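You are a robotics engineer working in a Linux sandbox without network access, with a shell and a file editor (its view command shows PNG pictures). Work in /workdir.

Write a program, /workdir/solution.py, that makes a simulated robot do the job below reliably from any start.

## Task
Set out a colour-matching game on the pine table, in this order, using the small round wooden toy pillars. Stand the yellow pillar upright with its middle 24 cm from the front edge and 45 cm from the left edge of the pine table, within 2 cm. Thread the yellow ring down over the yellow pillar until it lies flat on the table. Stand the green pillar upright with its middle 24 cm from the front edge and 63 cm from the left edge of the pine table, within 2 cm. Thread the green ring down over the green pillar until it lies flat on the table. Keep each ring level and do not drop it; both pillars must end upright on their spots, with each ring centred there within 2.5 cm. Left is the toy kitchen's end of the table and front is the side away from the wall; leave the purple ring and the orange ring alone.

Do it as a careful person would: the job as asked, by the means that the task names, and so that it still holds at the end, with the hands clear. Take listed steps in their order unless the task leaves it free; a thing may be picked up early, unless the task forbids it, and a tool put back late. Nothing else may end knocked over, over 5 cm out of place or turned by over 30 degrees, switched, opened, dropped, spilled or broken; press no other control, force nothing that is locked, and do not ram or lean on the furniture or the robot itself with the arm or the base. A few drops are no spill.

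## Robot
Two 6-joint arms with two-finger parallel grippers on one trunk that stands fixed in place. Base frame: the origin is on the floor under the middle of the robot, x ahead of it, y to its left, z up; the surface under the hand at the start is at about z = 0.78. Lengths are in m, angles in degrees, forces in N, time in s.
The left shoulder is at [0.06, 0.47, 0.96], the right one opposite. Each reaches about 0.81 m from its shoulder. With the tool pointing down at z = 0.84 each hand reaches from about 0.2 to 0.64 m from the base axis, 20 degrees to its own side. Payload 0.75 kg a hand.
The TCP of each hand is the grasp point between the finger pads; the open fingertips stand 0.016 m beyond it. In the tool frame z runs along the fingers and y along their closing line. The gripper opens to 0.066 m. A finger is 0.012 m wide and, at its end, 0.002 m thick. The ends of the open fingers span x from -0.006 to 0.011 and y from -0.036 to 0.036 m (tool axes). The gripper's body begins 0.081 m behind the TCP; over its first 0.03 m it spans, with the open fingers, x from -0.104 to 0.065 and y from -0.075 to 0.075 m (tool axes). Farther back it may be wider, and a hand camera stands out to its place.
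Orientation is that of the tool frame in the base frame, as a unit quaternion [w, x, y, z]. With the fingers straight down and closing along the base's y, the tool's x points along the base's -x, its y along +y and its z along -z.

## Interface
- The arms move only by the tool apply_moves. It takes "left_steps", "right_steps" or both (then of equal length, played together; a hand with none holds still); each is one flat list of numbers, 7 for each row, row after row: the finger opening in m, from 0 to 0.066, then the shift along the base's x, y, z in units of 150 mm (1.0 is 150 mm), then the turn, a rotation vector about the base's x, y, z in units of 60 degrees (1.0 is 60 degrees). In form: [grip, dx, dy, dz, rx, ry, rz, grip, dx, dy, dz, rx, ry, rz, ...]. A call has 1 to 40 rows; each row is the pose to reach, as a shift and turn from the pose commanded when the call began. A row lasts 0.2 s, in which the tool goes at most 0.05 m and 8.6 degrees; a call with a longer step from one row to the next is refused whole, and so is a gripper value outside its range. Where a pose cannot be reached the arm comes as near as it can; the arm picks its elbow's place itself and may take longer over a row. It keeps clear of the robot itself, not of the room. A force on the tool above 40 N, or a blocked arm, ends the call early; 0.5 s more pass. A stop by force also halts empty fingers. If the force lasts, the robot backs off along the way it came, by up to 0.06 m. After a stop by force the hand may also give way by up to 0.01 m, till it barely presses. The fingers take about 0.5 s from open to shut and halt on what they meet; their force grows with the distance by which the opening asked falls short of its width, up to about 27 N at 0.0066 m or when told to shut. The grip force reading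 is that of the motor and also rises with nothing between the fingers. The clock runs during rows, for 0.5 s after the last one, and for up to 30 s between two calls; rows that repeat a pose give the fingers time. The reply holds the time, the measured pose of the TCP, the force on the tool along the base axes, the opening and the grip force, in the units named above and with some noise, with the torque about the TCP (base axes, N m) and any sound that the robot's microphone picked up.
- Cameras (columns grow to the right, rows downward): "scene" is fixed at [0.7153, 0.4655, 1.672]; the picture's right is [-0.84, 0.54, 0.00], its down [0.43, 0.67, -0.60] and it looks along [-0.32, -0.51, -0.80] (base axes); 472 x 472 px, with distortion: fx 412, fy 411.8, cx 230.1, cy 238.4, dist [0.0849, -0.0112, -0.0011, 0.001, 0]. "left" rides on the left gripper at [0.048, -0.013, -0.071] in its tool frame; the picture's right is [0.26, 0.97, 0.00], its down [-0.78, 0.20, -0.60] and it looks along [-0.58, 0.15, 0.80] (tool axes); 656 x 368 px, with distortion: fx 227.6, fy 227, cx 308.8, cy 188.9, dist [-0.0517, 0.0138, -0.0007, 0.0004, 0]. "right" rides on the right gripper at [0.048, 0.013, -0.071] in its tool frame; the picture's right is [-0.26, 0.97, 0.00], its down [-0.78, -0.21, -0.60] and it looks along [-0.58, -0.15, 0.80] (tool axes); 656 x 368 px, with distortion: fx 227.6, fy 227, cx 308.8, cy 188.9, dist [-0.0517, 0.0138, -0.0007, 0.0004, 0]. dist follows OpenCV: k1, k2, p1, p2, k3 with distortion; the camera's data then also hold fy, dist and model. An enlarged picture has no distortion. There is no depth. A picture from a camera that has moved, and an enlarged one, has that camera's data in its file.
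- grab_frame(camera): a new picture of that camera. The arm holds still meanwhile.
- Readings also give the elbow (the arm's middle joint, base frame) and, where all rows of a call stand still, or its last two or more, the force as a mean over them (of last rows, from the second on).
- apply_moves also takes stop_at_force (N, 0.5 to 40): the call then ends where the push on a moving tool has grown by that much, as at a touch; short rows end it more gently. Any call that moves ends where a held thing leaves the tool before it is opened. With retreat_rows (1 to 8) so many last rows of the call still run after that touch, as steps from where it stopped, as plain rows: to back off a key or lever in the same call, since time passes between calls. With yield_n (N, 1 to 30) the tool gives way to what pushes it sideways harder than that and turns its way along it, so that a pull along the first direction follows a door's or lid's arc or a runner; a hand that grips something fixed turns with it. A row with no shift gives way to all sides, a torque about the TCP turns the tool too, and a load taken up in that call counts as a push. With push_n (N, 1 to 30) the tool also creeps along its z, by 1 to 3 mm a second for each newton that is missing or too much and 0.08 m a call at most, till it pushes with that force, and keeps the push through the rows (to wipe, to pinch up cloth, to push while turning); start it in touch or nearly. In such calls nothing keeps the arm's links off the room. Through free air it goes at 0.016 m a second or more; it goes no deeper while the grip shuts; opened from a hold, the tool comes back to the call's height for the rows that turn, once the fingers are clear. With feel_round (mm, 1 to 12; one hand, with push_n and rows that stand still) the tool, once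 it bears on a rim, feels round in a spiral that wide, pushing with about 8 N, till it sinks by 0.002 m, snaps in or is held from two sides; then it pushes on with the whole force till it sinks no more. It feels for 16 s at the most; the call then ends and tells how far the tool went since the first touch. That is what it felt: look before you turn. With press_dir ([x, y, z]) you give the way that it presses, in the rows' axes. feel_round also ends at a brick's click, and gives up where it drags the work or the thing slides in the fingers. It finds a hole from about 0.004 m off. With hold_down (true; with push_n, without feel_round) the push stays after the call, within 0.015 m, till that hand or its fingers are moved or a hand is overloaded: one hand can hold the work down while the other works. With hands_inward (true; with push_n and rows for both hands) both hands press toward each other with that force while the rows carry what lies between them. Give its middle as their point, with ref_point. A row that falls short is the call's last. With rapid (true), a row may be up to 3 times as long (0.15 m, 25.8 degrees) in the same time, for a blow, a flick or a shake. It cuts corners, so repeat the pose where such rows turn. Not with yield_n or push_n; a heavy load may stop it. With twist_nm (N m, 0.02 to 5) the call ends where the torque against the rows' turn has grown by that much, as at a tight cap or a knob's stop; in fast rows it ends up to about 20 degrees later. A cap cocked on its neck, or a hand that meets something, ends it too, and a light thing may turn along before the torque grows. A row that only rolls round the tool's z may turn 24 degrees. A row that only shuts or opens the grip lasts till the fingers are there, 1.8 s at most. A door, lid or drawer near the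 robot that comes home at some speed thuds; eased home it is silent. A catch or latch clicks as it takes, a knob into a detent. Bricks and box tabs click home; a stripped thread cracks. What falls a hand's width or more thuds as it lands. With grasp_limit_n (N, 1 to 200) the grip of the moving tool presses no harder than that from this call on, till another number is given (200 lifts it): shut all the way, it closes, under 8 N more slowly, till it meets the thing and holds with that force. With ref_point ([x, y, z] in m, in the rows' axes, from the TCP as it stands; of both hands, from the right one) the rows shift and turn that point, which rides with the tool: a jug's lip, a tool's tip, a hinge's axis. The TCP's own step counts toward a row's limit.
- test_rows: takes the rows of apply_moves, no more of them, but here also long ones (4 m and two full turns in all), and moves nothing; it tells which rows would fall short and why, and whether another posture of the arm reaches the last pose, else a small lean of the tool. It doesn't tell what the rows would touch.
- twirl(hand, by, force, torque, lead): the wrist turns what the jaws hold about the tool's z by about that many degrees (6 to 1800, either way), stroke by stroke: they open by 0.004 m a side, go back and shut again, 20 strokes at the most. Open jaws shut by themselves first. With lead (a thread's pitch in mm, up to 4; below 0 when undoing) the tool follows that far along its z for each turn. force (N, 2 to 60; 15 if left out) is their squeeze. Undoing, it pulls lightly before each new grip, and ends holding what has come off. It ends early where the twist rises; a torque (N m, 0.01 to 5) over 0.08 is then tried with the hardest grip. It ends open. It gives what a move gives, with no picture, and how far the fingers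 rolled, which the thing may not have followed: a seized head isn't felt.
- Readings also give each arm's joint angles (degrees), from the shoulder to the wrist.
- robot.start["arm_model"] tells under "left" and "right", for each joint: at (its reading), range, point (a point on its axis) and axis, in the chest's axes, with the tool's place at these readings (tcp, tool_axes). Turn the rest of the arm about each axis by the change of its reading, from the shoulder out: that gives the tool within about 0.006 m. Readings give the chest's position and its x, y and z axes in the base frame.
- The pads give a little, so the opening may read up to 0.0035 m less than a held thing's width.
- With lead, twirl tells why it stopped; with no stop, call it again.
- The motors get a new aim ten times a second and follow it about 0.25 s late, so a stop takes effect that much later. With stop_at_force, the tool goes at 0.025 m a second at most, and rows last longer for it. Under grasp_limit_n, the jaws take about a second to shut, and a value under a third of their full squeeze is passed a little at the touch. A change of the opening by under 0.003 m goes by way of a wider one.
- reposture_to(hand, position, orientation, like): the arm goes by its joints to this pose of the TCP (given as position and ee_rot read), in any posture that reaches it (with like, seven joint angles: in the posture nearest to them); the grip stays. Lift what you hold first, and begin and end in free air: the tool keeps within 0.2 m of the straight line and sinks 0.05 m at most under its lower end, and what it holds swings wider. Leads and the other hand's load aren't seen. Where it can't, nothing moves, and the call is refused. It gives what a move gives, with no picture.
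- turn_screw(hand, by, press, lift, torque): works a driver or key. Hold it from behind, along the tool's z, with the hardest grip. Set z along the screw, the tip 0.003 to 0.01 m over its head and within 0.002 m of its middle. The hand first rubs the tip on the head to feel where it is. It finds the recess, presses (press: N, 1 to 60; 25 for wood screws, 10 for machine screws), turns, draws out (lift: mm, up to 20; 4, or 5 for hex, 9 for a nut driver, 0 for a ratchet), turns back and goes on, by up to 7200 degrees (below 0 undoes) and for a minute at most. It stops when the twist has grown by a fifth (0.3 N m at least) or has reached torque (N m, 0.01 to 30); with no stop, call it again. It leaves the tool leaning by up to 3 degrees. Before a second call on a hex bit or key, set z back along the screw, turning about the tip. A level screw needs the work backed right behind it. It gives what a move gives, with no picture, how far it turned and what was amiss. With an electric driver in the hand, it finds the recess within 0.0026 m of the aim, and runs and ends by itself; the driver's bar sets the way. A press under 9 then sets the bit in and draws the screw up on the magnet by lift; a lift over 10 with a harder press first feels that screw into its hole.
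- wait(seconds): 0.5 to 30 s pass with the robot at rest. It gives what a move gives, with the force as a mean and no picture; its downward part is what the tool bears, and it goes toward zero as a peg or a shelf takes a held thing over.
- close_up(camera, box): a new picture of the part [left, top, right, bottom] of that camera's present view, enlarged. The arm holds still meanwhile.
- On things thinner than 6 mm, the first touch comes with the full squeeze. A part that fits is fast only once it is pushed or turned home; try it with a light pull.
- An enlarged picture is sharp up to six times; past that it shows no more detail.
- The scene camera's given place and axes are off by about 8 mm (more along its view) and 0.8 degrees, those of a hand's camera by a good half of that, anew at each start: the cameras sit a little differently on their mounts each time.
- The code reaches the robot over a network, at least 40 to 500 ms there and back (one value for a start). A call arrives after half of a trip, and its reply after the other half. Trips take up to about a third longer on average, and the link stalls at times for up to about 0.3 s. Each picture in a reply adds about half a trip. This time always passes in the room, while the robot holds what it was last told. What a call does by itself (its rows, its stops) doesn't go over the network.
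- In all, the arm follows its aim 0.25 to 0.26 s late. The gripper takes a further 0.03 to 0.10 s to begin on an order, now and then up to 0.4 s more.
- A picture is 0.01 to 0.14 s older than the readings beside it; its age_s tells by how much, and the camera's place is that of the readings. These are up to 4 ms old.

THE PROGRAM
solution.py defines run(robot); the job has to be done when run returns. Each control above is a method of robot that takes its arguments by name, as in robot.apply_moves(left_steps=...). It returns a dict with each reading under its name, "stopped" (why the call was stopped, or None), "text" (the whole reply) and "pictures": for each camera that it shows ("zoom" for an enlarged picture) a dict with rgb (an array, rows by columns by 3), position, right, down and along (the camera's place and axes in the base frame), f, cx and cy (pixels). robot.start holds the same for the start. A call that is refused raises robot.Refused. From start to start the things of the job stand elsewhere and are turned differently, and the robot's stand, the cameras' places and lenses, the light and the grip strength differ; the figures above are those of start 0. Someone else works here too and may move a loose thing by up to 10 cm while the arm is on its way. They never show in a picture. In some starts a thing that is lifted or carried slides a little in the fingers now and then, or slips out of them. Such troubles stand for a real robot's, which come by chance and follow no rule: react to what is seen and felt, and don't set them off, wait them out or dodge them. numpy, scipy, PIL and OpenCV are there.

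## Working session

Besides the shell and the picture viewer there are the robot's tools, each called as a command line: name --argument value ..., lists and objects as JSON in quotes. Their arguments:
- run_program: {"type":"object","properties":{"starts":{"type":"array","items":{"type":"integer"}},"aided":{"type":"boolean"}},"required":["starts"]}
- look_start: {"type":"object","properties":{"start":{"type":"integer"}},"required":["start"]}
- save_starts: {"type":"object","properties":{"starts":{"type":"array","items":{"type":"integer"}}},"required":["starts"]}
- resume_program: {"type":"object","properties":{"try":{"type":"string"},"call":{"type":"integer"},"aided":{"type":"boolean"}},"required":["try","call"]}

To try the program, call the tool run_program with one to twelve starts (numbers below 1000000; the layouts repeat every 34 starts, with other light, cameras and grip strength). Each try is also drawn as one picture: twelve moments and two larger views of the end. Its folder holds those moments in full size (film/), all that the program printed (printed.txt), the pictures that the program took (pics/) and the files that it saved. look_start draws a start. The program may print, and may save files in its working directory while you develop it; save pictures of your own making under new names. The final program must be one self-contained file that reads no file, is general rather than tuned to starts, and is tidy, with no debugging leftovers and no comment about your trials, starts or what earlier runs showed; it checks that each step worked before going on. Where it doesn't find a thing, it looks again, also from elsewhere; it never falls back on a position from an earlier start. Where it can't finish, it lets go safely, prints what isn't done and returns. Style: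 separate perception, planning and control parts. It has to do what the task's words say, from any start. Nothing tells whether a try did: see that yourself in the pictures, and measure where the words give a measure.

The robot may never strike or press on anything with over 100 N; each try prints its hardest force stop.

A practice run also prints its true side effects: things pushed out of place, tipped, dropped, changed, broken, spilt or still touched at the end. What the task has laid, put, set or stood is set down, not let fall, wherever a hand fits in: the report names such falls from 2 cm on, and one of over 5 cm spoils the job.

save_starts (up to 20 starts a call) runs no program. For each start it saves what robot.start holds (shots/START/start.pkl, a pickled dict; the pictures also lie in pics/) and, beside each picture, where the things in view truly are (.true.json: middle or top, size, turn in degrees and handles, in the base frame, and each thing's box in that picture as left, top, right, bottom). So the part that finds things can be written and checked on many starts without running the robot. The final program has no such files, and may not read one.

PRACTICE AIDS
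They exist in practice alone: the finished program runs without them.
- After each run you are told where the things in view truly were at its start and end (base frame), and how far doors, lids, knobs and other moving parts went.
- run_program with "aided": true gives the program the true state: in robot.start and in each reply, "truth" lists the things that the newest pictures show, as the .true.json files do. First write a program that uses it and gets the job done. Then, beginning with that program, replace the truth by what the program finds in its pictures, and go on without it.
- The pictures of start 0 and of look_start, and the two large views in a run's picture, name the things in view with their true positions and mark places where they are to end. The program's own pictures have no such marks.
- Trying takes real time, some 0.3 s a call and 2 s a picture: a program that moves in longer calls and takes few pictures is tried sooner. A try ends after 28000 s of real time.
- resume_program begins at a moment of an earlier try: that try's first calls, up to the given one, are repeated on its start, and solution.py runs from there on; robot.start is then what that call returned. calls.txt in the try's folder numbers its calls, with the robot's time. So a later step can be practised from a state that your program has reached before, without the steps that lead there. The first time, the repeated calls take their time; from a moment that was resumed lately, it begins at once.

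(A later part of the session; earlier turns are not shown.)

```bash
cd /workdir && cat src/p4_control.py && cat src/p3_planning.py
```

```text
# ---------------------------------------------------------------------------------------------
# Control
# ---------------------------------------------------------------------------------------------

class Arm:
    """One arm with its hand and camera.

    Friction lets each joint trail its aim by a dead band. Moves aim that much beyond the goal,
    and the middle and the width of each band are learned from where the joints come to rest.
    """

    STIFFNESS = np.array([250.0, 150.0, 400.0, 50.0, 80.0, 50.0])  # N m per radian
    BAND_BY_LEVER = np.array([0.0, 1.06, 0.0, 0.0, 0.0, 0.0])
    SAG_BY_LEVER = np.array([0.0, 1.79, 1.5, 0.0, 0.0, 0.0])
    LEARNING = np.array([0.2, 0.45, 0.45, 0.2, 0.3, 0.1])

    def __init__(self, robot, side, world):
        self.robot, self.side, self.world = robot, side, world
        self.chain = world.chains[side]
        self.band = np.array([0.11, 0.33, 0.4, 0.05, 0.12, 0.08])
        self.sag = np.array([0.0, -0.06, -0.32, 0.0, 0.0, 0.0])
        self.opening = OPEN
        self.press = np.zeros(3)  # the force that the fingertips are to exert
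        self.q = np.array(robot.start[f"{side}_joint angles"], float)[Chain.JOINTS]
        self.read(robot.start)
        self.command = self.chain.tcp(self.q)
        picture = robot.start["pictures"][side]
        eye = pose_of(picture)
        self.given_mount = Pose((eye.p - self.command.p) @ self.command.R, self.command.R.T @ eye.R)
        self.mount, self.calibrated = self.given_mount, False
        self.lens = View(picture, self.mount)

    def note(self, tcp, rough):
        """Take in a reading of the TCP, which is finer than that of the joints."""
        fine = self.chain.solve(tcp, rough)
        before, self.q = self.q, rough if fine is None else fine
        self.world.arm_moved(self.side, np.abs(self.q - before).max())

    def read(self, reply):
        R = Rotation.from_quat(np.roll(reply[f"{self.side}_ee_rot"], -1)).as_matrix()
        self.note(Pose(np.array(reply[f"{self.side}_position"]), R),
                  np.array(reply[f"{self.side}_joint angles"], float)[Chain.JOINTS])
        self.width = reply[f"{self.side}_width"]

    def halted(self):
        """After a stop the robot commands the pose that the joints have sagged from."""
        lead, band = self.aim(self.q, 0) - self.q, self.aim(self.q, 1) - self.aim(self.q, 0)
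        self.command = self.chain.tcp(self.q + lead - np.clip(lead, -band, band))
        self.anchor()

    def anchor(self):
        """Command a pose outright, so that the pose that rows start from is known."""
        aim = self.aim(self.q, 0)
        command = self.chain.tcp(aim)
        orientation = np.roll(Rotation.from_matrix(command.R).as_quat(), 1)
        with suppress(self.robot.Refused):
            self.read(self.robot.reposture_to(hand=self.side, position=command.p.tolist(),
                                              orientation=orientation.tolist(),
                                              like=np.insert(aim, 2, 0).tolist()))
            self.command = command

    @property
    def pose(self):
        tcp = self.world.tcp(self.side, self.q)
        return shifted(tcp, tcp.R @ TIP)

    def camera(self, x=None):
        tcp = self.world.tcp(self.side, self.q, x)
        return Pose(tcp.p + tcp.R @ self.mount.p, tcp.R @ self.mount.R)

    def looks_at(self, point):
        """Whether a point is in the camera's view, and near enough to be measured."""
        self.lens.pose = self.camera()
        return self.lens.shows(self.lens.project(point)) and norm(point - self.lens.pose.p) < 0.55

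    def box_round(self, points, margin):
        """The part of the camera's view that holds the points and a margin, or None."""
        self.lens.pose = self.camera()
        pixels, size = self.lens.project(points), np.array(self.lens.rgb.shape[1::-1])
        pad = margin / self.lens.pixel_size(points.mean(0))
        low, high = np.maximum(pixels.min(0) - pad, 0), np.minimum(pixels.max(0) + pad, size)
        if (high - low).min() < 20:
            return None
        spare = np.maximum(size[1] / 2 - (high - low), 0) / 2
        return [int(v) for v in np.r_[np.maximum(low - spare, 0), np.minimum(high + spare, size)]]

    def view(self, box=None):
        """A new picture, enlarged if a box is given. It also tells where the arm has crept to."""
        if box:
            picture = self.robot.close_up(camera=self.side, box=box)["pictures"]["zoom"]
        else:
            picture = self.robot.grab_frame(camera=self.side)["pictures"][self.side]
        eye = pose_of(picture)
        R = eye.R @ self.given_mount.R.T
        self.note(Pose(eye.p - R @ self.given_mount.p, R), self.q)
        return View(picture, self.camera())

    def is_clear(self, points):
        """Which points the camera sees past the front of the fingertips."""
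        rays = (points - self.camera().p) @ self.pose.R
        return self.mount.p[0] + rays[..., 0] / np.maximum(rays[..., 2], 1e-6) * (
            TIP[2] - self.mount.p[2]) > 0.008

    def calibrate(self):
        """Find where the camera sits on the hand, from a picture of the fingertips."""
        corners = Fingers(self.width).edges()[0][[0, 11, 36, 47]]
        view = self.view(self.box_round(self.pose.p + corners @ self.pose.R.T, 0.024))
        view.pose = self.given_mount
        mount = fit_camera_mount(view, self.width)
        self.mount, self.calibrated = mount or self.given_mount, mount is not None

    def aim(self, q, directions):
        """The aims that bring joints which move in these directions to rest at q."""
        levers = self.chain.levers(q)
        return (q + directions * (self.band + self.BAND_BY_LEVER * np.abs(levers))
                - self.sag - self.SAG_BY_LEVER * levers
                + np.degrees(self.chain.torques(q, self.press) / self.STIFFNESS))

    def joints_for(self, pose, near):
        errors = self.world.joint_errors(self.side)
        q = self.chain.solve(shifted(pose, -pose.R @ TIP), near + errors)
        if q is None:
            raise Setback(f"the {self.side} arm cannot reach")
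        return q - errors

    def aims(self, path):
        """The joint aims that take the hand through the poses, and each joint's last direction.

        The first aims only take up the dead bands, so that all joints then start together.
        """
        q, stations, directions = self.q, [self.q], [np.zeros(6)]
        for pose in path:
            q = self.joints_for(pose, q)
            moves = np.abs(q - stations[-1]) > 0.04
            directions.append(np.where(moves, np.sign(q - stations[-1]), directions[-1]))
            stations.append(np.where(moves, q, stations[-1]))
        for i in reversed(range(len(path))):
            directions[i] = np.where(directions[i], directions[i], directions[i + 1])
        aims = [self.aim(*step) for step in zip(stations, directions)]
        return aims[:1] + aims + aims[-1:] * 2, directions[-1]

    def rows(self, aims):
        """The rows that send the joints to these aims, and the pose that they leave commanded."""
        poses = [self.chain.tcp(aim) for aim in aims]
        rows = [np.r_[self.opening, (pose.p - self.command.p) / 0.15,
                      np.degrees(rotvec_of(pose.R @ self.command.R.T)) / 60] for pose in poses]
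        return [float(v) for v in np.ravel(rows)], poses[-1]

    def learn(self, before, goal, directions):
        error = self.q - self.joints_for(goal, self.q)
        told = (directions != 0) & (((self.q - before) * directions > 0.08) | (error * directions < 0))
        error = np.clip(error, -1, 1) * told * self.LEARNING
        self.sag += 0.67 * error
        self.band = np.maximum(0.03, self.band - 0.33 * error * directions)


class Load:
    """A toy in one hand or between two, and how it sits there."""

    def __init__(self, toy, grips, place):
        self.toy, self.grips, self.arms = toy, grips, list(grips)
        self.note(place)
        self.first_spacing, self.first_frame, self.first_hold = self.spacing(), self.frame(), self.hold
        self.attitudes = {arm: arm.pose.R for arm in self.arms}

    def spacing(self):
        return norm(self.arms[0].pose.p - self.arms[-1].pose.p)

    def is_held(self):
        return (self.spacing() > self.first_spacing - 0.012
                and all(arm.width > grip.widths[0] / 2 for arm, grip in self.grips.items()))

    def frame(self):
        """The pose of the hand, or of the middle between the two hands."""
        if len(self.arms) == 1:
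            return self.arms[0].pose
        a, b = (arm.pose for arm in self.arms)
        across, closing = unit(a.p - b.p), unit(a.R[:, 1] - b.R[:, 1])
        return Pose((a.p + b.p) / 2, nearest_rotation([across, closing, np.cross(across, closing)]))

    def note(self, place):
        frame = self.frame()
        self.hold = Place((place.centre - frame.p) @ frame.R, place.axis @ frame.R)

    @property
    def place(self):
        frame = self.frame()
        return Place(frame.p + frame.R @ self.hold.centre, frame.R @ self.hold.axis)

    def swung(self, degrees):
        """The toy's place if it has turned so far about the fingers' closing line."""
        frame, (centre, axis) = self.frame(), self.place
        R = turn(frame.R[:, 1] * np.radians(degrees))
        return Place(frame.p + R @ (centre - frame.p), R @ axis)

    @property
    def lift(self):
        """How far the toy is above where it would rest."""
        centre, axis = self.place
        return centre[2] - self.toy.resting_height(axis) - TABLE_Z

    @property
    def creep(self):
        """How far the toy has crept along its axis since it was taken."""
        return abs(self.hold.centre @ self.hold.axis - self.first_hold.centre @ self.first_hold.axis)

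    @property
    def headroom(self):
        return min(headroom(arm.pose, arm.width) for arm in self.arms)

    def poses_for(self, centre, upright=True):
        """The hands' poses that put the toy's middle here."""
        now = self.place
        R = aligning(now.axis, UP) if upright else np.eye(3)
        attitudes = {arm: R @ arm.pose.R for arm in self.arms}
        if len(self.arms) == 2:  # a ring pivots on the fingertips, so the hands keep their lean and only roll
            frame = R @ self.frame().R
            roll = turn(frame[:, 0] * (rotvec_of(frame @ self.first_frame.R.T) @ frame[:, 0]))
            attitudes = {arm: roll @ self.attitudes[arm] for arm in self.arms}
        return {arm: Pose(centre + R @ (arm.pose.p - now.centre), attitudes[arm]) for arm in self.arms}


class Rig:
    """Plays moves on one arm or on both together."""

    def __init__(self, robot, world):
        self.robot = robot
        self.arms = {side: Arm(robot, side, world) for side in world.chains}
        self.load = None

    def read(self, reply):
        for arm in self.arms.values():
            arm.read(reply)

    def play(self, aims):
        rows = {arm: arm.rows(aims[arm]) for arm in aims}
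        try:
            reply = self.robot.apply_moves(**{f"{arm.side}_steps": rows[arm][0] for arm in rows})
        except self.robot.Refused as refusal:
            raise Setback(f"a move was refused ({refusal})") from refusal
        self.read(reply)
        for arm in aims:
            arm.command = rows[arm][1]
        if reply["stopped"]:
            for arm in self.arms.values():
                arm.halted()
            raise Stopped(f"a move was cut short ({reply['stopped']})")

    def move(self, routes, step=0.03, learn=True):
        """Take each arm through its list of poses; the lists are equally long.

        Only moves through free air are fit to learn from.
        """
        paths = {arm: [arm.pose] for arm in routes}
        for goals in zip(*routes.values()):
            legs = [(path[-1], goal) for path, goal in zip(paths.values(), goals)]
            count = max(int(max(norm(b.p - a.p) / step, norm(rotvec_of(b.R @ a.R.T)) / 0.09)) + 1
                        for a, b in legs)
            for path, (a, b) in zip(paths.values(), legs):
                path += [between(a, b, (i + 1) / count) for i in range(count)]
        aims, directions, before = {}, {}, {arm: arm.q for arm in routes}
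        for arm, path in paths.items():
            aims[arm], directions[arm] = arm.aims(path[1:])
        for first in range(0, len(aims[arm]), 40):
            self.play({arm: aims[arm][first:first + 40] for arm in aims})
        # How far pressing hands get toward each other is up to the thing between them.
        closer = np.mean([(arm.pose.p - path[-1].p) @ unit(arm.press) for arm, path in paths.items()])
        for arm, path in paths.items() if learn else ():
            arm.learn(before[arm], shifted(path[-1], closer * unit(arm.press)), directions[arm])

    def settle(self, goals, tolerance):
        """Move to the poses and correct until the hands are within the tolerance."""
        for _ in range(3):
            self.move({arm: [goal] for arm, goal in goals.items()}, 0.015)
            goals = {arm: goal for arm, goal in goals.items() if miss(arm.pose, goal) > tolerance}
            if not goals:
                break

    def travel(self, goals):
        """Move empty hands to the poses, above everything on the table."""
        self.move({arm: [backed_off(arm.pose), backed_off(goal), goal] for arm, goal in goals.items()}, 0.035)

    def move_load(self, routes, step, learn=True):
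        """Move the hands that hold the toy.

        Between two hands, the squeeze and the joints' friction can add up to a force stop. The
        hands then squeeze less, and the caller goes on from where they are.
        """
        try:
            self.move(routes, step, learn)
        except Stopped:
            force = norm(self.load.arms[0].press)
            if force < 5:
                raise
            self.squeeze(force - 2)

    def shift_load(self, spot, lift, step=0.01, upright=True, learn=True):
        """Bring the held toy over a spot, so far above where it would rest, or as low as the hands get."""
        height = self.load.toy.resting_height(UP if upright else self.load.place.axis)
        goals = self.load.poses_for(flat(spot) + UP * (TABLE_Z + height + lift), upright)
        rise = max(0, -min(headroom(goal, arm.width) for arm, goal in goals.items()))
        self.move_load({arm: [shifted(goal, UP * rise)] for arm, goal in goals.items()}, step, learn)

    def squeeze(self, force):
        """Let both hands press toward each other with this force from now on."""
        left, right = self.arms.values()
        left.press = force * unit(flat(right.pose.p - left.pose.p))
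        right.press = -left.press
        self.move({arm: [arm.pose] for arm in (left, right)}, learn=False)

    def fingers(self, arm, opening, **options):
        """Open or shut a hand while its arm holds still."""
        arm.opening = opening
        self.read(self.robot.apply_moves(**{f"{arm.side}_steps": [opening] + [0.0] * 6}, **options))

    def pause(self):
        self.read(self.robot.wait(seconds=0.5))


# ---------------------------------------------------------------------------------------------
# Planning
# ---------------------------------------------------------------------------------------------

# A way to hold a toy: the hand's pose about the toy's middle, the opening to come in with, the least
# and the most opening that a good hold can have, and the way to go toward the toy before shutting.
Grip = namedtuple("Grip", "pose opening widths nudge", defaults=[0.0])
# Upright cylinders to keep clear of: middles on the table, radii, and heights of their tops.
Obstacles = namedtuple("Obstacles", "middles radii tops")
Option = namedtuple("Option", "cost side pose grip")

TRAVEL_HEIGHT = 0.09
LOW_LIFT, HIGH_LIFT = 0.012, 0.074  # of a toy above the table, and above the pillars
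YAWS = np.arange(0, 360, 15)


def leaning(lean, back=heading(0)):
    """Tool axes with a level closing line, leaning toward the camera's side, which faces back."""
    sin, cos = np.sin(np.radians(lean)), np.cos(np.radians(lean))
    x, z = cos * back - sin * UP, -sin * back - cos * UP
    return np.array([x, np.cross(z, x), z]).T


def waist_grip(pillar, lean, rise=0.0):
    """Round the middle of a pillar, or so much above it."""
    width = 2 * pillar.radius
    return Grip(Pose(UP * rise, leaning(lean)), width + 0.024, (width - 0.008, width + 0.003))


def chord_grip(ring, lean):
    """Across a ring's outside, short of its middle, so that the hole stays free."""
    clear, touching = np.sqrt(np.array([ring.radius + 0.004, 0.965 * ring.radius]) ** 2 - (OPEN / 2) ** 2)
    height = 0.006 if ring.radius < 0.04 else 0.011
    tips = np.array([clear + Fingers.TIP_HALF, 0, height - ring.half])
    return Grip(Pose(tips, leaning(lean)), OPEN, (0.054, 0.067), clear - touching)


def wall_grip(ring, lean):
    """Across a ring's wall, with one finger in the hole."""
    wall = ring.radius - BORE
    middle = np.array([0, BORE + wall / 2, 0.0])
    return Grip(Pose(middle, leaning(lean)), wall + 0.016, (wall - 0.007, wall + 0.006))


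def plain_grips(toy, axis):
    """The ways for one hand to move a toy about, the best first."""
    if toy.is_ring:
        return [wall_grip(toy, lean) for lean in (5, 15)]
    if axis[2] < 0.7:
        return [waist_grip(toy, lean) for lean in (45, -35)]
    return [waist_grip(toy, lean) for lean in (15, 25, 5, 35)] + [waist_grip(toy, 10, 0.01)]


def miss(pose, goal):
    """How far a hand is from its goal; height counts for less."""
    return norm((pose.p - goal.p) * [1, 1, 0.6])


def shifted(pose, shift):
    return Pose(pose.p + shift, pose.R)


def backed_off(pose, height=TRAVEL_HEIGHT):
    """The pose drawn back along the fingers until their tips are at this height."""
    return shifted(pose, pose.R[:, 2] * min(0, (TABLE_Z + height - pose.p[2]) / pose.R[2, 2]))


def between(a, b, share):
    return Pose(a.p + (b.p - a.p) * share, turn(rotvec_of(b.R @ a.R.T) * share) @ a.R)


def clearance(points, obstacles):
    """The least distance from any of the points to any of the obstacles."""
    beside = norm(points[:, None, :2] - obstacles.middles[:, :2]) - obstacles.radii
    return np.maximum(beside, points[:, 2:] - obstacles.tops).min(initial=1.0)


def headroom(pose, opening):
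    """How far a hand can sink before it meets the table."""
    return (pose.p + Fingers(opening).hull() @ pose.R.T)[:, 2].min() - TABLE_Z


def footprint(toy, centre):
    """Points round the underside of a toy."""
    return centre - UP * toy.half + toy.radius * np.array([heading(a) for a in range(0, 360, 15)])


class Planner:
    """Chooses grips, carrying heights and free spots from what the world holds."""

    def __init__(self, world):
        self.world = world
        x, y = np.meshgrid(np.arange(0.15, 0.66, 0.008), np.arange(-0.5, 0.66, 0.008))
        self.cells = np.c_[x.ravel(), y.ravel(), np.full(x.size, TABLE_Z)]
        self.bare, self.covered = np.zeros((2, x.size), bool)

    def map_clutter(self, view, is_clear):
        """Note where a view shows bare pine, and where it shows something other than the toys."""
        pixels = view.project(self.cells)
        colours = view.colours(pixels)
        seen = view.shows(pixels) & is_clear(self.cells) & ~is_robot(colours)
        for toy in self.world.axis:
            place = self.world.place(toy)
            near = seen & (norm(self.cells - place.centre) < 0.14)
            seen[near] = ~toy.hides(place, self.cells[near], view.pose.p, 0.015)
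        self.bare |= seen & (woodiness(colours) > 0.36)
        self.covered |= seen

    def on_table(self, points, margin):
        corner, outward = self.world.table()
        return np.all([(points - corner) @ out < -margin for out in outward.values()], 0)

    def clutter(self, near, span):
        cells = self.cells[self.covered & ~self.bare & self.on_table(self.cells, 0.03)
                           & (norm(self.cells - near) < span)]
        return Obstacles(cells, np.full(len(cells), 0.005), np.full(len(cells), TABLE_Z + 0.04))

    def toys(self, excepted):
        rows = []
        for toy in self.world.axis.keys() - {excepted}:
            centre, axis = self.world.place(toy)
            radius = toy.radius if axis[2] > 0.7 else np.hypot(toy.radius, toy.half)
            rows.append([*centre, radius, 2 * centre[2] - TABLE_Z])
        rows = np.reshape(rows, (-1, 5))
        return Obstacles(rows[:, :3], rows[:, 3], rows[:, 4])

    def strain(self, side, pose):
        """How awkward a pose is for an arm: 0 when easy, infinite when too near a limit.

        A stretched arm is awkward too, since its friction reads as a large force on the tool.
        """
        chain = self.world.chains[side]
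        wrist = pose.p - 0.216 * pose.R[:, 2] - chain.shoulder
        if norm(wrist) > 0.6:
            return np.inf
        swing = (bearing(pose.R[:, 0]) - bearing(-wrist) + 180) % 360 - 180
        sense = chain.axes[0, 2]
        q = chain.solve(shifted(pose, -pose.R @ TIP),
                        np.array([sense * bearing(wrist), 20, 70, 0, 90, -sense * swing]))
        if q is None:
            return np.inf
        spare = min((q - chain.limits[:, 0]).min(), (chain.limits[:, 1] - q).min(),
                    q[2] - 18, q[4] - 18, 100 - abs(q[3]), 150 - abs(q[5]))
        stretch = max(0, norm(wrist) - 0.5) / 0.06
        return np.inf if spare < 3 else max(0, 1 - spare / 25) ** 2 + stretch ** 4

    def best_yaw(self, side, grip, centre, toy, yaws=YAWS, lift=LOW_LIFT):
        """The best way, if any, to turn a grip about the upright through the centre, and to lift it so far."""
        toys, clutter = self.toys(toy), self.clutter(centre, 0.15)
        hand, ranked = Fingers(grip.opening).hull(), []
        to_shoulder = flat(self.world.chains[side].shoulder - centre)
        for yaw in yaws:
            R = turn(UP * np.radians(yaw))
            pose = Pose(centre + R @ grip.pose.p, R @ grip.pose.R)
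            points = pose.p + hand @ pose.R.T
            room = clearance(points, toys)
            if room > 0.005 and points[:, 2].min() > TABLE_Z + 0.001:
                cost = (angle(flat(pose.R[:, 0]), to_shoulder) / 70) ** 2 + 4 * max(0, 1 - room / 0.025) ** 2
                ranked.append((cost + 3 * (clearance(points, clutter) < 0.008), pose))
        best = None
        for cost, pose in sorted(ranked, key=lambda entry: entry[0]):
            if best and cost >= best.cost:
                break
            cost += 2 * max(self.strain(side, other)
                            for other in (pose, backed_off(pose), shifted(pose, UP * lift)))
            if cost < (best.cost if best else np.inf):
                best = Option(cost, side, pose, grip)
        return best

    def pick(self, toy, grips, target, lift=LOW_LIFT):
        """The best way, if any, for one hand to take a toy that it can also set down at the target."""
        centre, axis = self.world.place(toy)
        options = []
        for side in self.world.chains:
            for rank, grip in enumerate(grips):
                end, yaws = grip, YAWS
                if axis[2] < 0.7:
                    end, yaws = self.stood_up(grip), bearing(axis) + np.array([0, 180])
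                take = self.best_yaw(side, grip, centre, toy, yaws)
                leave = take and self.best_yaw(side, end, target + UP * toy.half, toy, lift=lift)
                if leave:
                    options.append(take._replace(cost=take.cost + leave.cost + 0.4 * rank))
        return sorted(options, key=lambda option: option.cost)[:1]

    @staticmethod
    def stood_up(grip):
        """The grip on a lying pillar once the hand has swung the pillar upright."""
        swing = turn(np.array([0, np.pi / 2, 0]) * np.sign(grip.pose.R[0, 2]))
        return grip._replace(pose=Pose(swing @ grip.pose.p, swing @ grip.pose.R))

    def carrying_height(self, toy, start, end, hands):
        """The least lift at which a toy and its hands pass everything on their way.

        The toy's middle goes from start to end; hands holds each one's opening, first and last pose.
        """
        toys, clutter = self.toys(toy), self.clutter((start + end) / 2, 0.35)
        shares = np.linspace(0, 1, 14)
        load = np.concatenate([footprint(toy, start + (end - start) * share) for share in shares])
        poses = [(opening, between(first, last, share)) for opening, first, last in hands for share in shares]
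        points = np.concatenate([load] + [pose.p + Fingers(opening).hull() @ pose.R.T for opening, pose in poses])
        for lift in (LOW_LIFT, 0.036, 0.046):
            if clearance(points + UP * lift, toys) > 0.008 and clearance(load + UP * lift, clutter) > 0.003:
                return lift
        return HIGH_LIFT

    def free_spots(self, toy, near, avoid=()):
        """Spots with room for the toy, the nearest first, away from the given (point, distance)s."""
        spots = self.cells[self.on_table(self.cells, toy.radius + 0.015) & (norm(self.cells - near) < 0.3)]
        for point, distance in avoid:
            spots = spots[norm(flat(spots - point)) > distance]
        toys, clutter = self.toys(toy), self.clutter(near, 0.4)
        spots = spots[np.argsort(norm(spots - near))]
        while len(spots):
            spot, spots = spots[0], spots[1:]
            if min(clearance(spot[None], toys) - 0.008, clearance(spot[None], clutter)) > toy.radius + 0.012:
                yield spot
                spots = spots[norm(spots - spot) > 0.035]

    def two_handed(self, ring, pillar, start):
        """The best pair, if any, of facing chord grips to take a ring from the start down over a pillar."""
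        end = flat(self.world.place(pillar).centre) + UP * start[2]
        choices = []
        for side in self.world.chains:
            options = []
            for yaw in np.arange(-45, 46, 7.5) + 90 * np.sign(self.world.chains[side].shoulder[1]):
                for lean in (30, 34, 38):
                    grip = chord_grip(ring, lean)
                    take = self.best_yaw(side, grip, start, ring, [yaw])
                    leave = take and self.best_yaw(side, grip, end, ring, [yaw], HIGH_LIFT)
                    if leave:
                        options.append(take._replace(cost=take.cost + leave.cost + (lean - 30) / 50))
            choices.append(options)
        pairs = [(a.cost + b.cost + (angle(flat(a.pose.R[:, 0]), -flat(b.pose.R[:, 0])) / 20) ** 2, a, b)
                 for a in choices[0] for b in choices[1]]
        cost, *options = min(pairs, key=lambda pair: pair[0], default=[np.inf])
        DBG['cost'] = cost
        return options if cost < 8 else []
```

```bash
cd /workdir && cat src/p1_perception.py
```

```text
# ---------------------------------------------------------------------------------------------
# Perception
# ---------------------------------------------------------------------------------------------

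DBG = {}
NEAR = 0.015  # how far from its known place a toy is sought first

Sighting = namedtuple("Sighting", "centre axis covariance hue sharp")


def sight_lines(points, eye):
    """Points along the way from each of the points toward the eye."""
    steps = np.r_[0.001, np.arange(0.002, 0.13, 0.003)]
    return points[:, None] + unit(eye - points)[:, None] * steps[:, None]


class Fingers(namedtuple("Fingers", "width")):
    """Two wedge-shaped fingers, described from the middle of their tips."""

    TIP_HALF, TIP_THICK = 0.005, 0.0016
    FRONT, BACK, INNER, OUTER = 0.348, 0.193, 0.096, 0.453  # slopes of the four faces

    def hides(self, pose, points, eye, margin):
        x, y, z = np.moveaxis((sight_lines(points, eye) - pose.p) @ pose.R, -1, 0)
        y = np.abs(y) - self.width / 2
        return ((z < margin) & (x > -self.TIP_HALF + self.FRONT * z - margin)
                & (x < self.TIP_HALF - self.BACK * z + margin) & (y > -self.INNER * z - margin)
                & (y < self.TIP_THICK - self.OUTER * z + margin)).any(1)

    def edges(self):
        """Points on the edges of both fingertips, and the edges' directions there."""
        points, along = [], []
        for side in (1, -1):
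            front = np.array([-self.TIP_HALF, side * self.width / 2, 0])
            back = front + [2 * self.TIP_HALF, side * self.TIP_THICK, 0]
            for start, run in ((front, np.array([2 * self.TIP_HALF, 0, 0])),
                               (front, 0.025 * np.array([-self.FRONT, side * self.INNER, -1])),
                               (back, 0.025 * np.array([self.BACK, side * self.OUTER, -1]))):
                points.append(start + np.linspace(0.1, 0.9, 12)[:, None] * run)
                along.append(np.tile(unit(run), (12, 1)))
        return np.concatenate(points), np.concatenate(along)

    def hull(self):
        """Points on the fingers and on the underside of the hand's body."""
        points = [[x, side * (self.width / 2 + y), -h]
                  for h in np.arange(0, 0.08, 0.012) for side in (1, -1)
                  for x in (-self.TIP_HALF - self.FRONT * h, 0, self.TIP_HALF + self.BACK * h)
                  for y in (self.INNER * h, self.TIP_THICK + self.OUTER * h)]
        for xs, half, h in (((-0.02, 0.035), 0.075, 0.091), ((0.035, 0.068), 0.03, 0.084),
                            ((0.035, 0.068), 0.03, 0.12), ((-0.108, -0.03), 0.025, 0.111)):
            points += [[x, y, -h] for x in np.linspace(*xs, 4) for y in np.linspace(-half, half, 7)]
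        return np.array(points)


class Toy:
    """A round wooden toy: a pillar with bevelled ends, or a chamfered ring with a countersunk hole."""

    BEVEL, CHAMFER, COUNTERSINK = 0.001, 0.008, 0.004
    HUES = {"yellow": (38.0, 72.0, 6.0), "green": (80.0, 165.0, 30.0)}  # from, to, full contrast

    def __init__(self, colour, kind, radius, height):
        self.name = f"{colour} {kind}"
        self.colour, self.is_ring = colour, kind == "ring"
        self.radius, self.half = radius, height / 2
        circles = [(radius - self.BEVEL / 2, self.half - self.BEVEL / 2)]
        if self.is_ring:
            circles = [(radius, self.half - self.CHAMFER), (radius - self.CHAMFER, self.half),
                       (BORE + self.COUNTERSINK, self.half), (BORE, self.half - self.COUNTERSINK)]
        self.circles = [(r, side * z) for r, z in circles for side in (1, -1)]

    def resting_height(self, axis):
        return self.half if abs(axis[2]) > 0.7 else self.radius

    def hides(self, place, points, eye, margin=-1e-4):
        """Which of the points this toy, grown by the margin, hides from the eye."""
        d = sight_lines(points, eye) - place.centre
        z = d @ place.axis
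        r = norm(d - z[..., None] * place.axis)
        depth = self.half - np.abs(z)
        inside = (depth > -margin) & (r < self.radius + margin)
        inside &= r < self.radius + margin + depth - (self.CHAMFER if self.is_ring else self.BEVEL)
        if self.is_ring:
            inside &= r > BORE - margin + np.maximum(0, self.COUNTERSINK - depth)
        return inside.any(1)

    def edges(self, place, eye):
        """Points on the edges that the eye sees, and the edges' directions there."""
        centre, axis = place
        to_eye = eye - centre - axis * ((eye - centre) @ axis)
        a = unit(to_eye + 1e-9)
        b = np.cross(axis, a)
        phi = np.linspace(0, 2 * np.pi, 48 if self.is_ring else 72, endpoint=False)[:, None]
        radial, tangent = np.cos(phi) * a + np.sin(phi) * b, np.cos(phi) * b - np.sin(phi) * a
        circles, facing = self.circles, np.copysign(1, (eye - centre) @ axis)
        if not self.is_ring:  # the far end's bevel is out of sight
            circles = [circles[int(facing < 0)], (self.radius, facing * (self.BEVEL - self.half))]
        points = [centre + r * radial + z * axis for r, z in circles]
        along = [tangent] * len(points)
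        if not self.is_ring and norm(to_eye) > 1.2 * self.radius:
            cos = self.radius / norm(to_eye)
            heights = np.linspace(-0.94, 0.94, 20)[:, None] * self.half
            for sin in (np.sqrt(1 - cos ** 2), -np.sqrt(1 - cos ** 2)):
                points.append(centre + self.radius * (cos * a + sin * b) + heights * axis)
                along.append(np.tile(axis, (len(heights), 1)))
        points, along = np.concatenate(points), np.concatenate(along)
        seen = ~self.hides(place, points, eye)
        return points[seen], along[seen]

    def outline(self, centres, axis, eye):
        """For each centre, points round the toy's silhouette and their outward directions."""
        sight = unit(centres - eye)[:, None]
        across = unit(np.cross(axis, sight))
        away = np.cross(across, axis)
        phi = np.radians(np.arange(11.25, 360, 22.5))
        level = np.sign(np.cos(phi))
        if not self.is_ring:
            phi = np.r_[phi, np.radians([90] * 4 + [270] * 4)]
            level = np.r_[level, [-0.6, -0.2, 0.2, 0.6] * 2]
        radial = np.cos(phi)[:, None] * away + np.sin(phi)[:, None] * across
        rise = (-np.sign(sight @ axis) * level)[..., None] * axis
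        rim = self.radius * radial + self.circles[0][1] * rise
        outward = unit(np.cross(np.cross(axis, radial), centres[:, None] + rim - eye))
        outward *= np.sign((outward * rim).sum(-1, keepdims=True))
        if self.is_ring:
            chamfer = self.CHAMFER * (rise - radial)
            rim += chamfer * ((chamfer * outward).sum(-1, keepdims=True) > 0)
        return centres[:, None] + rim, outward


class View:
    """One picture, with the lens and the pose of the camera that took it."""

    def __init__(self, picture, pose):
        self.pose = pose
        self.rgb = cv2.GaussianBlur(picture["rgb"].astype(np.float32), (0, 0), 0.8)
        self.focal = np.array([picture["f"], picture.get("fy", picture["f"])], float)
        self.middle = np.array([picture["cx"], picture["cy"]], float)
        self.dist = np.array(picture.get("dist", np.zeros(5)), float)

    def project(self, points):
        d = (points - self.pose.p) @ self.pose.R
        x, y = (d[..., i] / np.maximum(d[..., 2], 1e-3) for i in (0, 1))
        k1, k2, p1, p2, _ = self.dist
        r2 = np.minimum(x * x + y * y, 5)
        k = 1 + k1 * r2 + k2 * r2 * r2
        return self.middle + self.focal * np.stack(
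            [x * k + 2 * p1 * x * y + p2 * (r2 + 2 * x * x),
             y * k + 2 * p2 * x * y + p1 * (r2 + 2 * y * y)], -1)

    def shows(self, pixels):
        return ((pixels > 2) & (pixels < np.array(self.rgb.shape[1::-1]) - 3)).all(-1)

    def colours(self, pixels):
        count = pixels.size // 2
        block = np.resize(pixels.astype(np.float32), (count // 1000 + 1, 1000, 2))
        found = cv2.remap(self.rgb, block, None, cv2.INTER_LINEAR, borderMode=cv2.BORDER_REPLICATE)
        return found.reshape(-1, 3)[:count].reshape(*pixels.shape[:-1], 3)

    def normals(self, points, along):
        t = unit(self.project(points + 1e-4 * along) - self.project(points))
        return np.c_[-t[:, 1], t[:, 0]]

    def pixel_size(self, point):
        return (point - self.pose.p) @ self.pose.R[:, 2] / self.focal[0]


def pose_of(picture):
    return Pose(np.array(picture["position"]),
                nearest_rotation([picture["right"], picture["down"], picture["along"]]))


def hue_of(rgb):
    r, g, b = np.moveaxis(rgb, -1, 0)
    return np.degrees(np.arctan2(np.sqrt(3) * (g - b), 2 * r - g - b))


def is_robot(rgb):
    """The robot is dark and without colour."""
    return (np.ptp(rgb, axis=-1) < 0.3 * rgb.max(-1) + 10) & (rgb.max(-1) < 120)


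def woodiness(rgb):
    """High on the pine, lit or shaded, and low on the floor, the robot and most other things."""
    r, g, b = np.moveaxis(rgb, -1, 0)
    return (np.minimum(g, 2 * r - g) - b) / (rgb.max(-1) + 10)


def outline_scores(view, toy, centres, axis, covers, least):
    """For each centre, the share of the toy's outline that has its hue inside and another outside.

    covers are the (thing, place)s in the way; an outline of which less than the share least is in
    sight scores less.
    """
    (low, high, contrast), gap = Toy.HUES[toy.colour], 0.003
    points, outward = toy.outline(centres, axis, view.pose.p)
    inward = 0 if toy.is_ring else 0.12 * (centres[:, None] - points)  # away from a pillar's corners
    pixels = [view.project(points - gap * outward + inward), view.project(points + gap * outward)]
    inner, outer = (view.colours(p) for p in pixels)
    usable = view.shows(pixels[0]) & view.shows(pixels[1]) & ~is_robot(inner) & ~is_robot(outer)
    for other, place in covers:
        usable &= ~other.hides(place, points[len(points) // 2], view.pose.p, gap)
    hue = hue_of(inner)
    step = hue - hue_of(outer)
    step = np.where(step < -25, -step, step)
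    match = (hue > low) & (hue < high) & (np.ptp(inner, axis=-1) > 20)
    return (np.clip(step / contrast, 0, 1) * match * usable).mean(1) / np.maximum(usable.mean(1), least)


def least_share(span):
    """A toy that is sought far and wide must be in plain sight."""
    return 0.75 if span > NEAR else 0.25


def level_grid(span, pitch):
    ticks = np.arange(-span, span + 1e-6, pitch)
    return np.stack(np.meshgrid(ticks, ticks, [0.0]), -1).reshape(-1, 3)


def likely_centres(view, toy, guess, span, covers):
    """The best few centres on a level grid round the guessed place."""
    grid = guess.centre + level_grid(span, 0.003)
    if span > NEAR:
        low, high, _ = Toy.HUES[toy.colour]
        probes = (UP * toy.half + np.outer([1, -1], heading(0)) * (BORE + toy.radius) / 2) * toy.is_ring
        pixels = view.project(grid + probes[:, None])
        hue = hue_of(view.colours(pixels))
        from_above = unit(view.pose.p - grid)[:, 2] > 0.6
        grid, covers = grid[from_above & ((hue > low) & (hue < high) & view.shows(pixels)).any(0)], ()
    if not len(grid):
        return []
    scores = np.concatenate([outline_scores(view, toy, part, guess.axis, covers, least_share(span))
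                             for part in np.array_split(grid, len(grid) // 5000 + 1)])
    found = []
    while len(found) < 3 and scores.max() > 0.45:
        near = norm(grid - grid[scores.argmax()])
        best = (near < 0.008) & (scores > scores.max() - 0.03)
        found.append((scores.max(), Place(grid[best].mean(0), guess.axis)))
        scores[near < 0.03] = 0
    return found


def find_edges(view, pixels, normals, reach):
    """The offset along each normal to the colour edge near by, its strength, and the colours passed."""
    offsets = np.arange(-reach - 1.5, reach + 1.51, 0.5)
    scan = pixels[:, None] + normals[:, None] * offsets[:, None]
    colours = view.colours(scan)
    slope, offsets = norm(colours[:, 4:] - colours[:, :-4]), offsets[3:-3]
    before, at, after = slope[:, :-2], slope[:, 1:-1], slope[:, 2:]
    peaks = at * (at >= before) * (at >= after)
    pick = np.arange(len(scan)), (peaks * np.exp(-0.8 * (offsets / reach) ** 2)).argmax(1)
    bend = np.minimum(before[pick] - 2 * at[pick] + after[pick], -1e-3)
    offset = offsets[pick[1]] + 0.25 * np.clip((before[pick] - after[pick]) / bend, -1, 1)
    return offset, peaks[pick] * view.shows(scan).all(1), colours


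def fit_rigid(view, points, pivot, normals, targets, weights, scale, prior):
    """Robust least squares for the shift and the turn about the pivot that put points on edges.

    prior is (stiffness, offset): the step is also drawn toward cancelling that offset.
    Returns the step, its information matrix and the points' remaining errors in pixels.
    """
    stiffness, offset = prior
    step = np.zeros(6)
    for _ in range(4):
        arms = (points - pivot) @ turn(step[3:]).T
        moved = pivot + step[:3] + arms
        pixels = view.project(moved)
        errors = ((pixels - targets) * normals).sum(1)
        slopes = np.stack([((view.project(moved + d) - pixels) * normals).sum(1)
                           for d in 1e-5 * np.eye(3)], 1) / 1e-5
        jacobian = np.c_[slopes, np.cross(arms, slopes)]
        weighted = jacobian.T * weights / (1 + (errors / scale) ** 2)
        information = weighted @ jacobian + stiffness
        step -= np.linalg.solve(information, weighted @ errors + stiffness @ (step + offset))
    return step, information, errors


def visible_edges(view, toy, place, covers):
    points, along = toy.edges(place, view.pose.p)
    for other, at in covers:
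        free = ~other.hides(at, points, view.pose.p, 0.0015)
        points, along = points[free], along[free]
    return points, along


def best_shift(view, points, along, shifts, gap):
    """The shift that lays the points best on edges in the picture, whatever their colours."""
    pixels = view.project(points + shifts[:, None])
    across = max(1, gap / view.pixel_size(points.mean(0))) * view.normals(points, along)
    step = norm(view.colours(pixels + across) - view.colours(pixels - across))
    return shifts[(step / (step + 40) * view.shows(pixels)).sum(1).argmax()]


def fit_toy(view, toy, guess, covers, least, loose):
    """Refine a toy's place on its edges. A loose toy may be far from its guessed tilt and height."""
    centre, axis = guess
    size = view.pixel_size(centre)
    tilt, rise = (0.3, 0.02) if loose else (0.06, 0.008)
    for grade in (7, 6, 5) * loose + (4, 4, 3, 2, 1.5, 1.5):
        reach = round(grade * max(1, 0.0006 / size))
        points, along = visible_edges(view, toy, Place(centre, axis), covers)
        if len(points) < 16:
            return None
        pixels, normals = view.project(points), view.normals(points, along)
        offsets, strength, colours = find_edges(view, pixels, normals, reach)
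        weights = np.minimum(strength / 30, 1) ** 2 * (strength > 5) * ~is_robot(colours).any(1)
        strayed = np.r_[centre - guess.centre, np.cross(guess.axis, axis)]
        stiffness = np.diag(1 / np.array([0.05, 0.05, rise, tilt, tilt, tilt]) ** 2)
        stiffness[3:, 3:] += 1e7 * np.outer(axis, axis)  # a spin about the axis means nothing
        problem = centre, normals, pixels + normals * offsets[:, None], weights, reach / 4, (stiffness, strayed)
        step, information, errors = fit_rigid(view, points, *problem)
        centre, axis = centre + step[:3], turn(step[3:]) @ axis
    support = ((np.abs(errors) < max(0.8, 0.0006 / size)) & (weights > 0)).sum()
    if support < max(70 if toy.is_ring else 16, 0.62 * (weights > 0).sum()):
        return None
    low, high, _ = Toy.HUES[toy.colour]
    if not low - 15 < np.median(hue_of(view.colours(view.project(0.8 * points + 0.2 * centre)))) < high - 6:
        return None
    to_place = np.eye(6)
    to_place[3:, 3:] = np.cross(np.eye(3), axis).T
    noise = max(0.3, 0.0001 / size) ** 2 * support / 6
    # Blur and facets make a toy look a little wider or slimmer, and with that nearer or farther.
    radial = unit(np.cross(axis, np.cross(points - centre, axis)))
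    doubt = 0.00012 if toy.is_ring else 0.0003
    swell = 10 * (fit_rigid(view, points + 0.1 * doubt * radial, *problem)[0] - step)
    covariance = to_place @ (noise * np.linalg.inv(information) + np.outer(swell, swell)) @ to_place.T
    covariance += np.diag([0.0002] * 3 + [0.003] * 3) ** 2
    hue = outline_scores(view, toy, centre[None], axis, covers, least)[0]
    sharp = ((np.abs(errors) < max(0.6, 0.0003 / size)) & (weights > 0.1)).mean()
    DBG[tuple(centre)] = (support, (weights > 0).sum(), len(points))
    return Sighting(centre, axis, covariance, hue, sharp)


def find_toy(view, toy, guesses, span, covers=(), loose=False):
    """The toy as seen within the span of one of the guessed places, or None.

    Far and wide a toy is known by its hue. Near its known place sharp edges will do as well, since
    glare and shade can wash the hue out.
    """
    candidates = [c for guess in guesses for c in likely_centres(view, toy, guess, span, covers)]
    places = [place for _, place in sorted(candidates, key=lambda c: -c[0])[:4]]
    for guess in guesses if span <= NEAR else ():
        points, along = visible_edges(view, toy, guess, covers)
        if len(points) >= 16 and view.shows(view.project(points)).mean() > 0.5:
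            shift = best_shift(view, points, along, level_grid(span, 0.001), 0.0007)
            places += [guess, guess._replace(centre=guess.centre + shift)]
    fits = filter(None, [fit_toy(view, toy, place, covers, least_share(span), loose) for place in places])
    if span > NEAR:
        fits = [fit for fit in fits if fit.hue > 0.8]
    else:
        fits = [fit for fit in fits
                if (fit.hue > 0.55 or fit.sharp > 0.5) and norm(fit.centre - guesses[0].centre) < 1.5 * NEAR]
    return max(fits, key=lambda fit: fit.hue + 2 * fit.sharp, default=None)


def find_table_edge(view, origin, outward, is_clear):
    """Two points on the table's edge that runs near the origin, or None.

    Scan lines cross the expected edge; each gives the innermost place where the pine ends,
    and the straight line that most of these places share is the edge.
    """
    along = np.cross(UP, outward)
    spots, depths = np.arange(-0.45, 0.45, 0.006), np.arange(-0.16, 0.20, 0.001)
    grid = origin + spots[:, None, None] * along + depths[:, None] * outward
    pixels = view.project(grid)
    colours = view.colours(pixels)
    sharp, broad = (np.roll(colours, -n, 1) - np.roll(colours, n, 1) for n in (2, 6))
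    step = norm(sharp - broad / 3)
    wood = cv2.blur(woodiness(colours), (7, 1))
    inner, outer = cv2.dilate(wood, np.ones((1, 80)), anchor=(79, 0)), np.roll(wood, -6, 1)
    usable = cv2.erode((view.shows(pixels) & is_clear(grid)).astype(np.uint8), np.ones((1, 19))) > 0
    ends = usable & (inner > 0.3) & (outer < np.minimum(inner - 0.12, 0.38))
    pine_beyond = np.cumsum(((wood > 0.45) & usable)[:, ::-1], 1)[:, ::-1]
    ends &= np.roll(pine_beyond, -6, 1) < 8
    ends &= (step > 14) & (step >= cv2.dilate(step, np.ones((1, 13))))
    ends[:, :22] = ends[:, -10:] = False
    lines = ends.any(1)
    s, d = spots[lines], depths[ends.argmax(1)[lines]]
    best = np.zeros(len(s), bool)
    for slope in np.arange(-0.15, 0.151, 0.01) if len(s) else ():
        together = np.abs(np.subtract.outer(d - slope * s, d - slope * s)) < 0.002
        best = max(best, together[together.sum(1).argmax()], key=np.sum)
    if best.sum() < 15:
        return None
    line, ends = np.polyfit(s[best], d[best], 1), np.percentile(s[best], [10, 90])
    return origin + ends[:, None] * along + np.polyval(line, ends)[:, None] * outward


def fit_camera_mount(view, width):
    """The camera's true pose in the tool's frame, from a view of the fingertips, or None."""
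    points, along = Fingers(width).edges()
    points = points + TIP
    normals = view.normals(points, along)
    ticks = np.arange(-0.016, 0.0161, 0.001)
    shifts = np.stack(np.meshgrid(ticks, ticks, ticks[::3]), -1).reshape(-1, 3) @ view.pose.R.T
    shift, R = best_shift(view, points, along, shifts, 0.0007), np.eye(3)
    stiffness = np.diag([1e2] * 3 + [4e4] * 3)
    for reach in (14, 8, 4, 3):
        moved = TIP + shift + (points - TIP) @ R.T
        pixels = view.project(moved)
        offsets, strength, _ = find_edges(view, pixels, normals, reach)
        step, _, errors = fit_rigid(view, moved, TIP + shift, normals,
                                    pixels + normals * offsets[:, None], strength > 25,
                                    reach / 3, (stiffness, np.r_[shift, rotvec_of(R)]))
        shift, R = shift + step[:3], turn(step[3:]) @ R
    if ((np.abs(errors) < 1) & (strength > 25)).reshape(2, -1).sum(1).min() < 16:
        return None
    return Pose(TIP + R.T @ (view.pose.p - TIP - shift), R.T @ view.pose.R)
```

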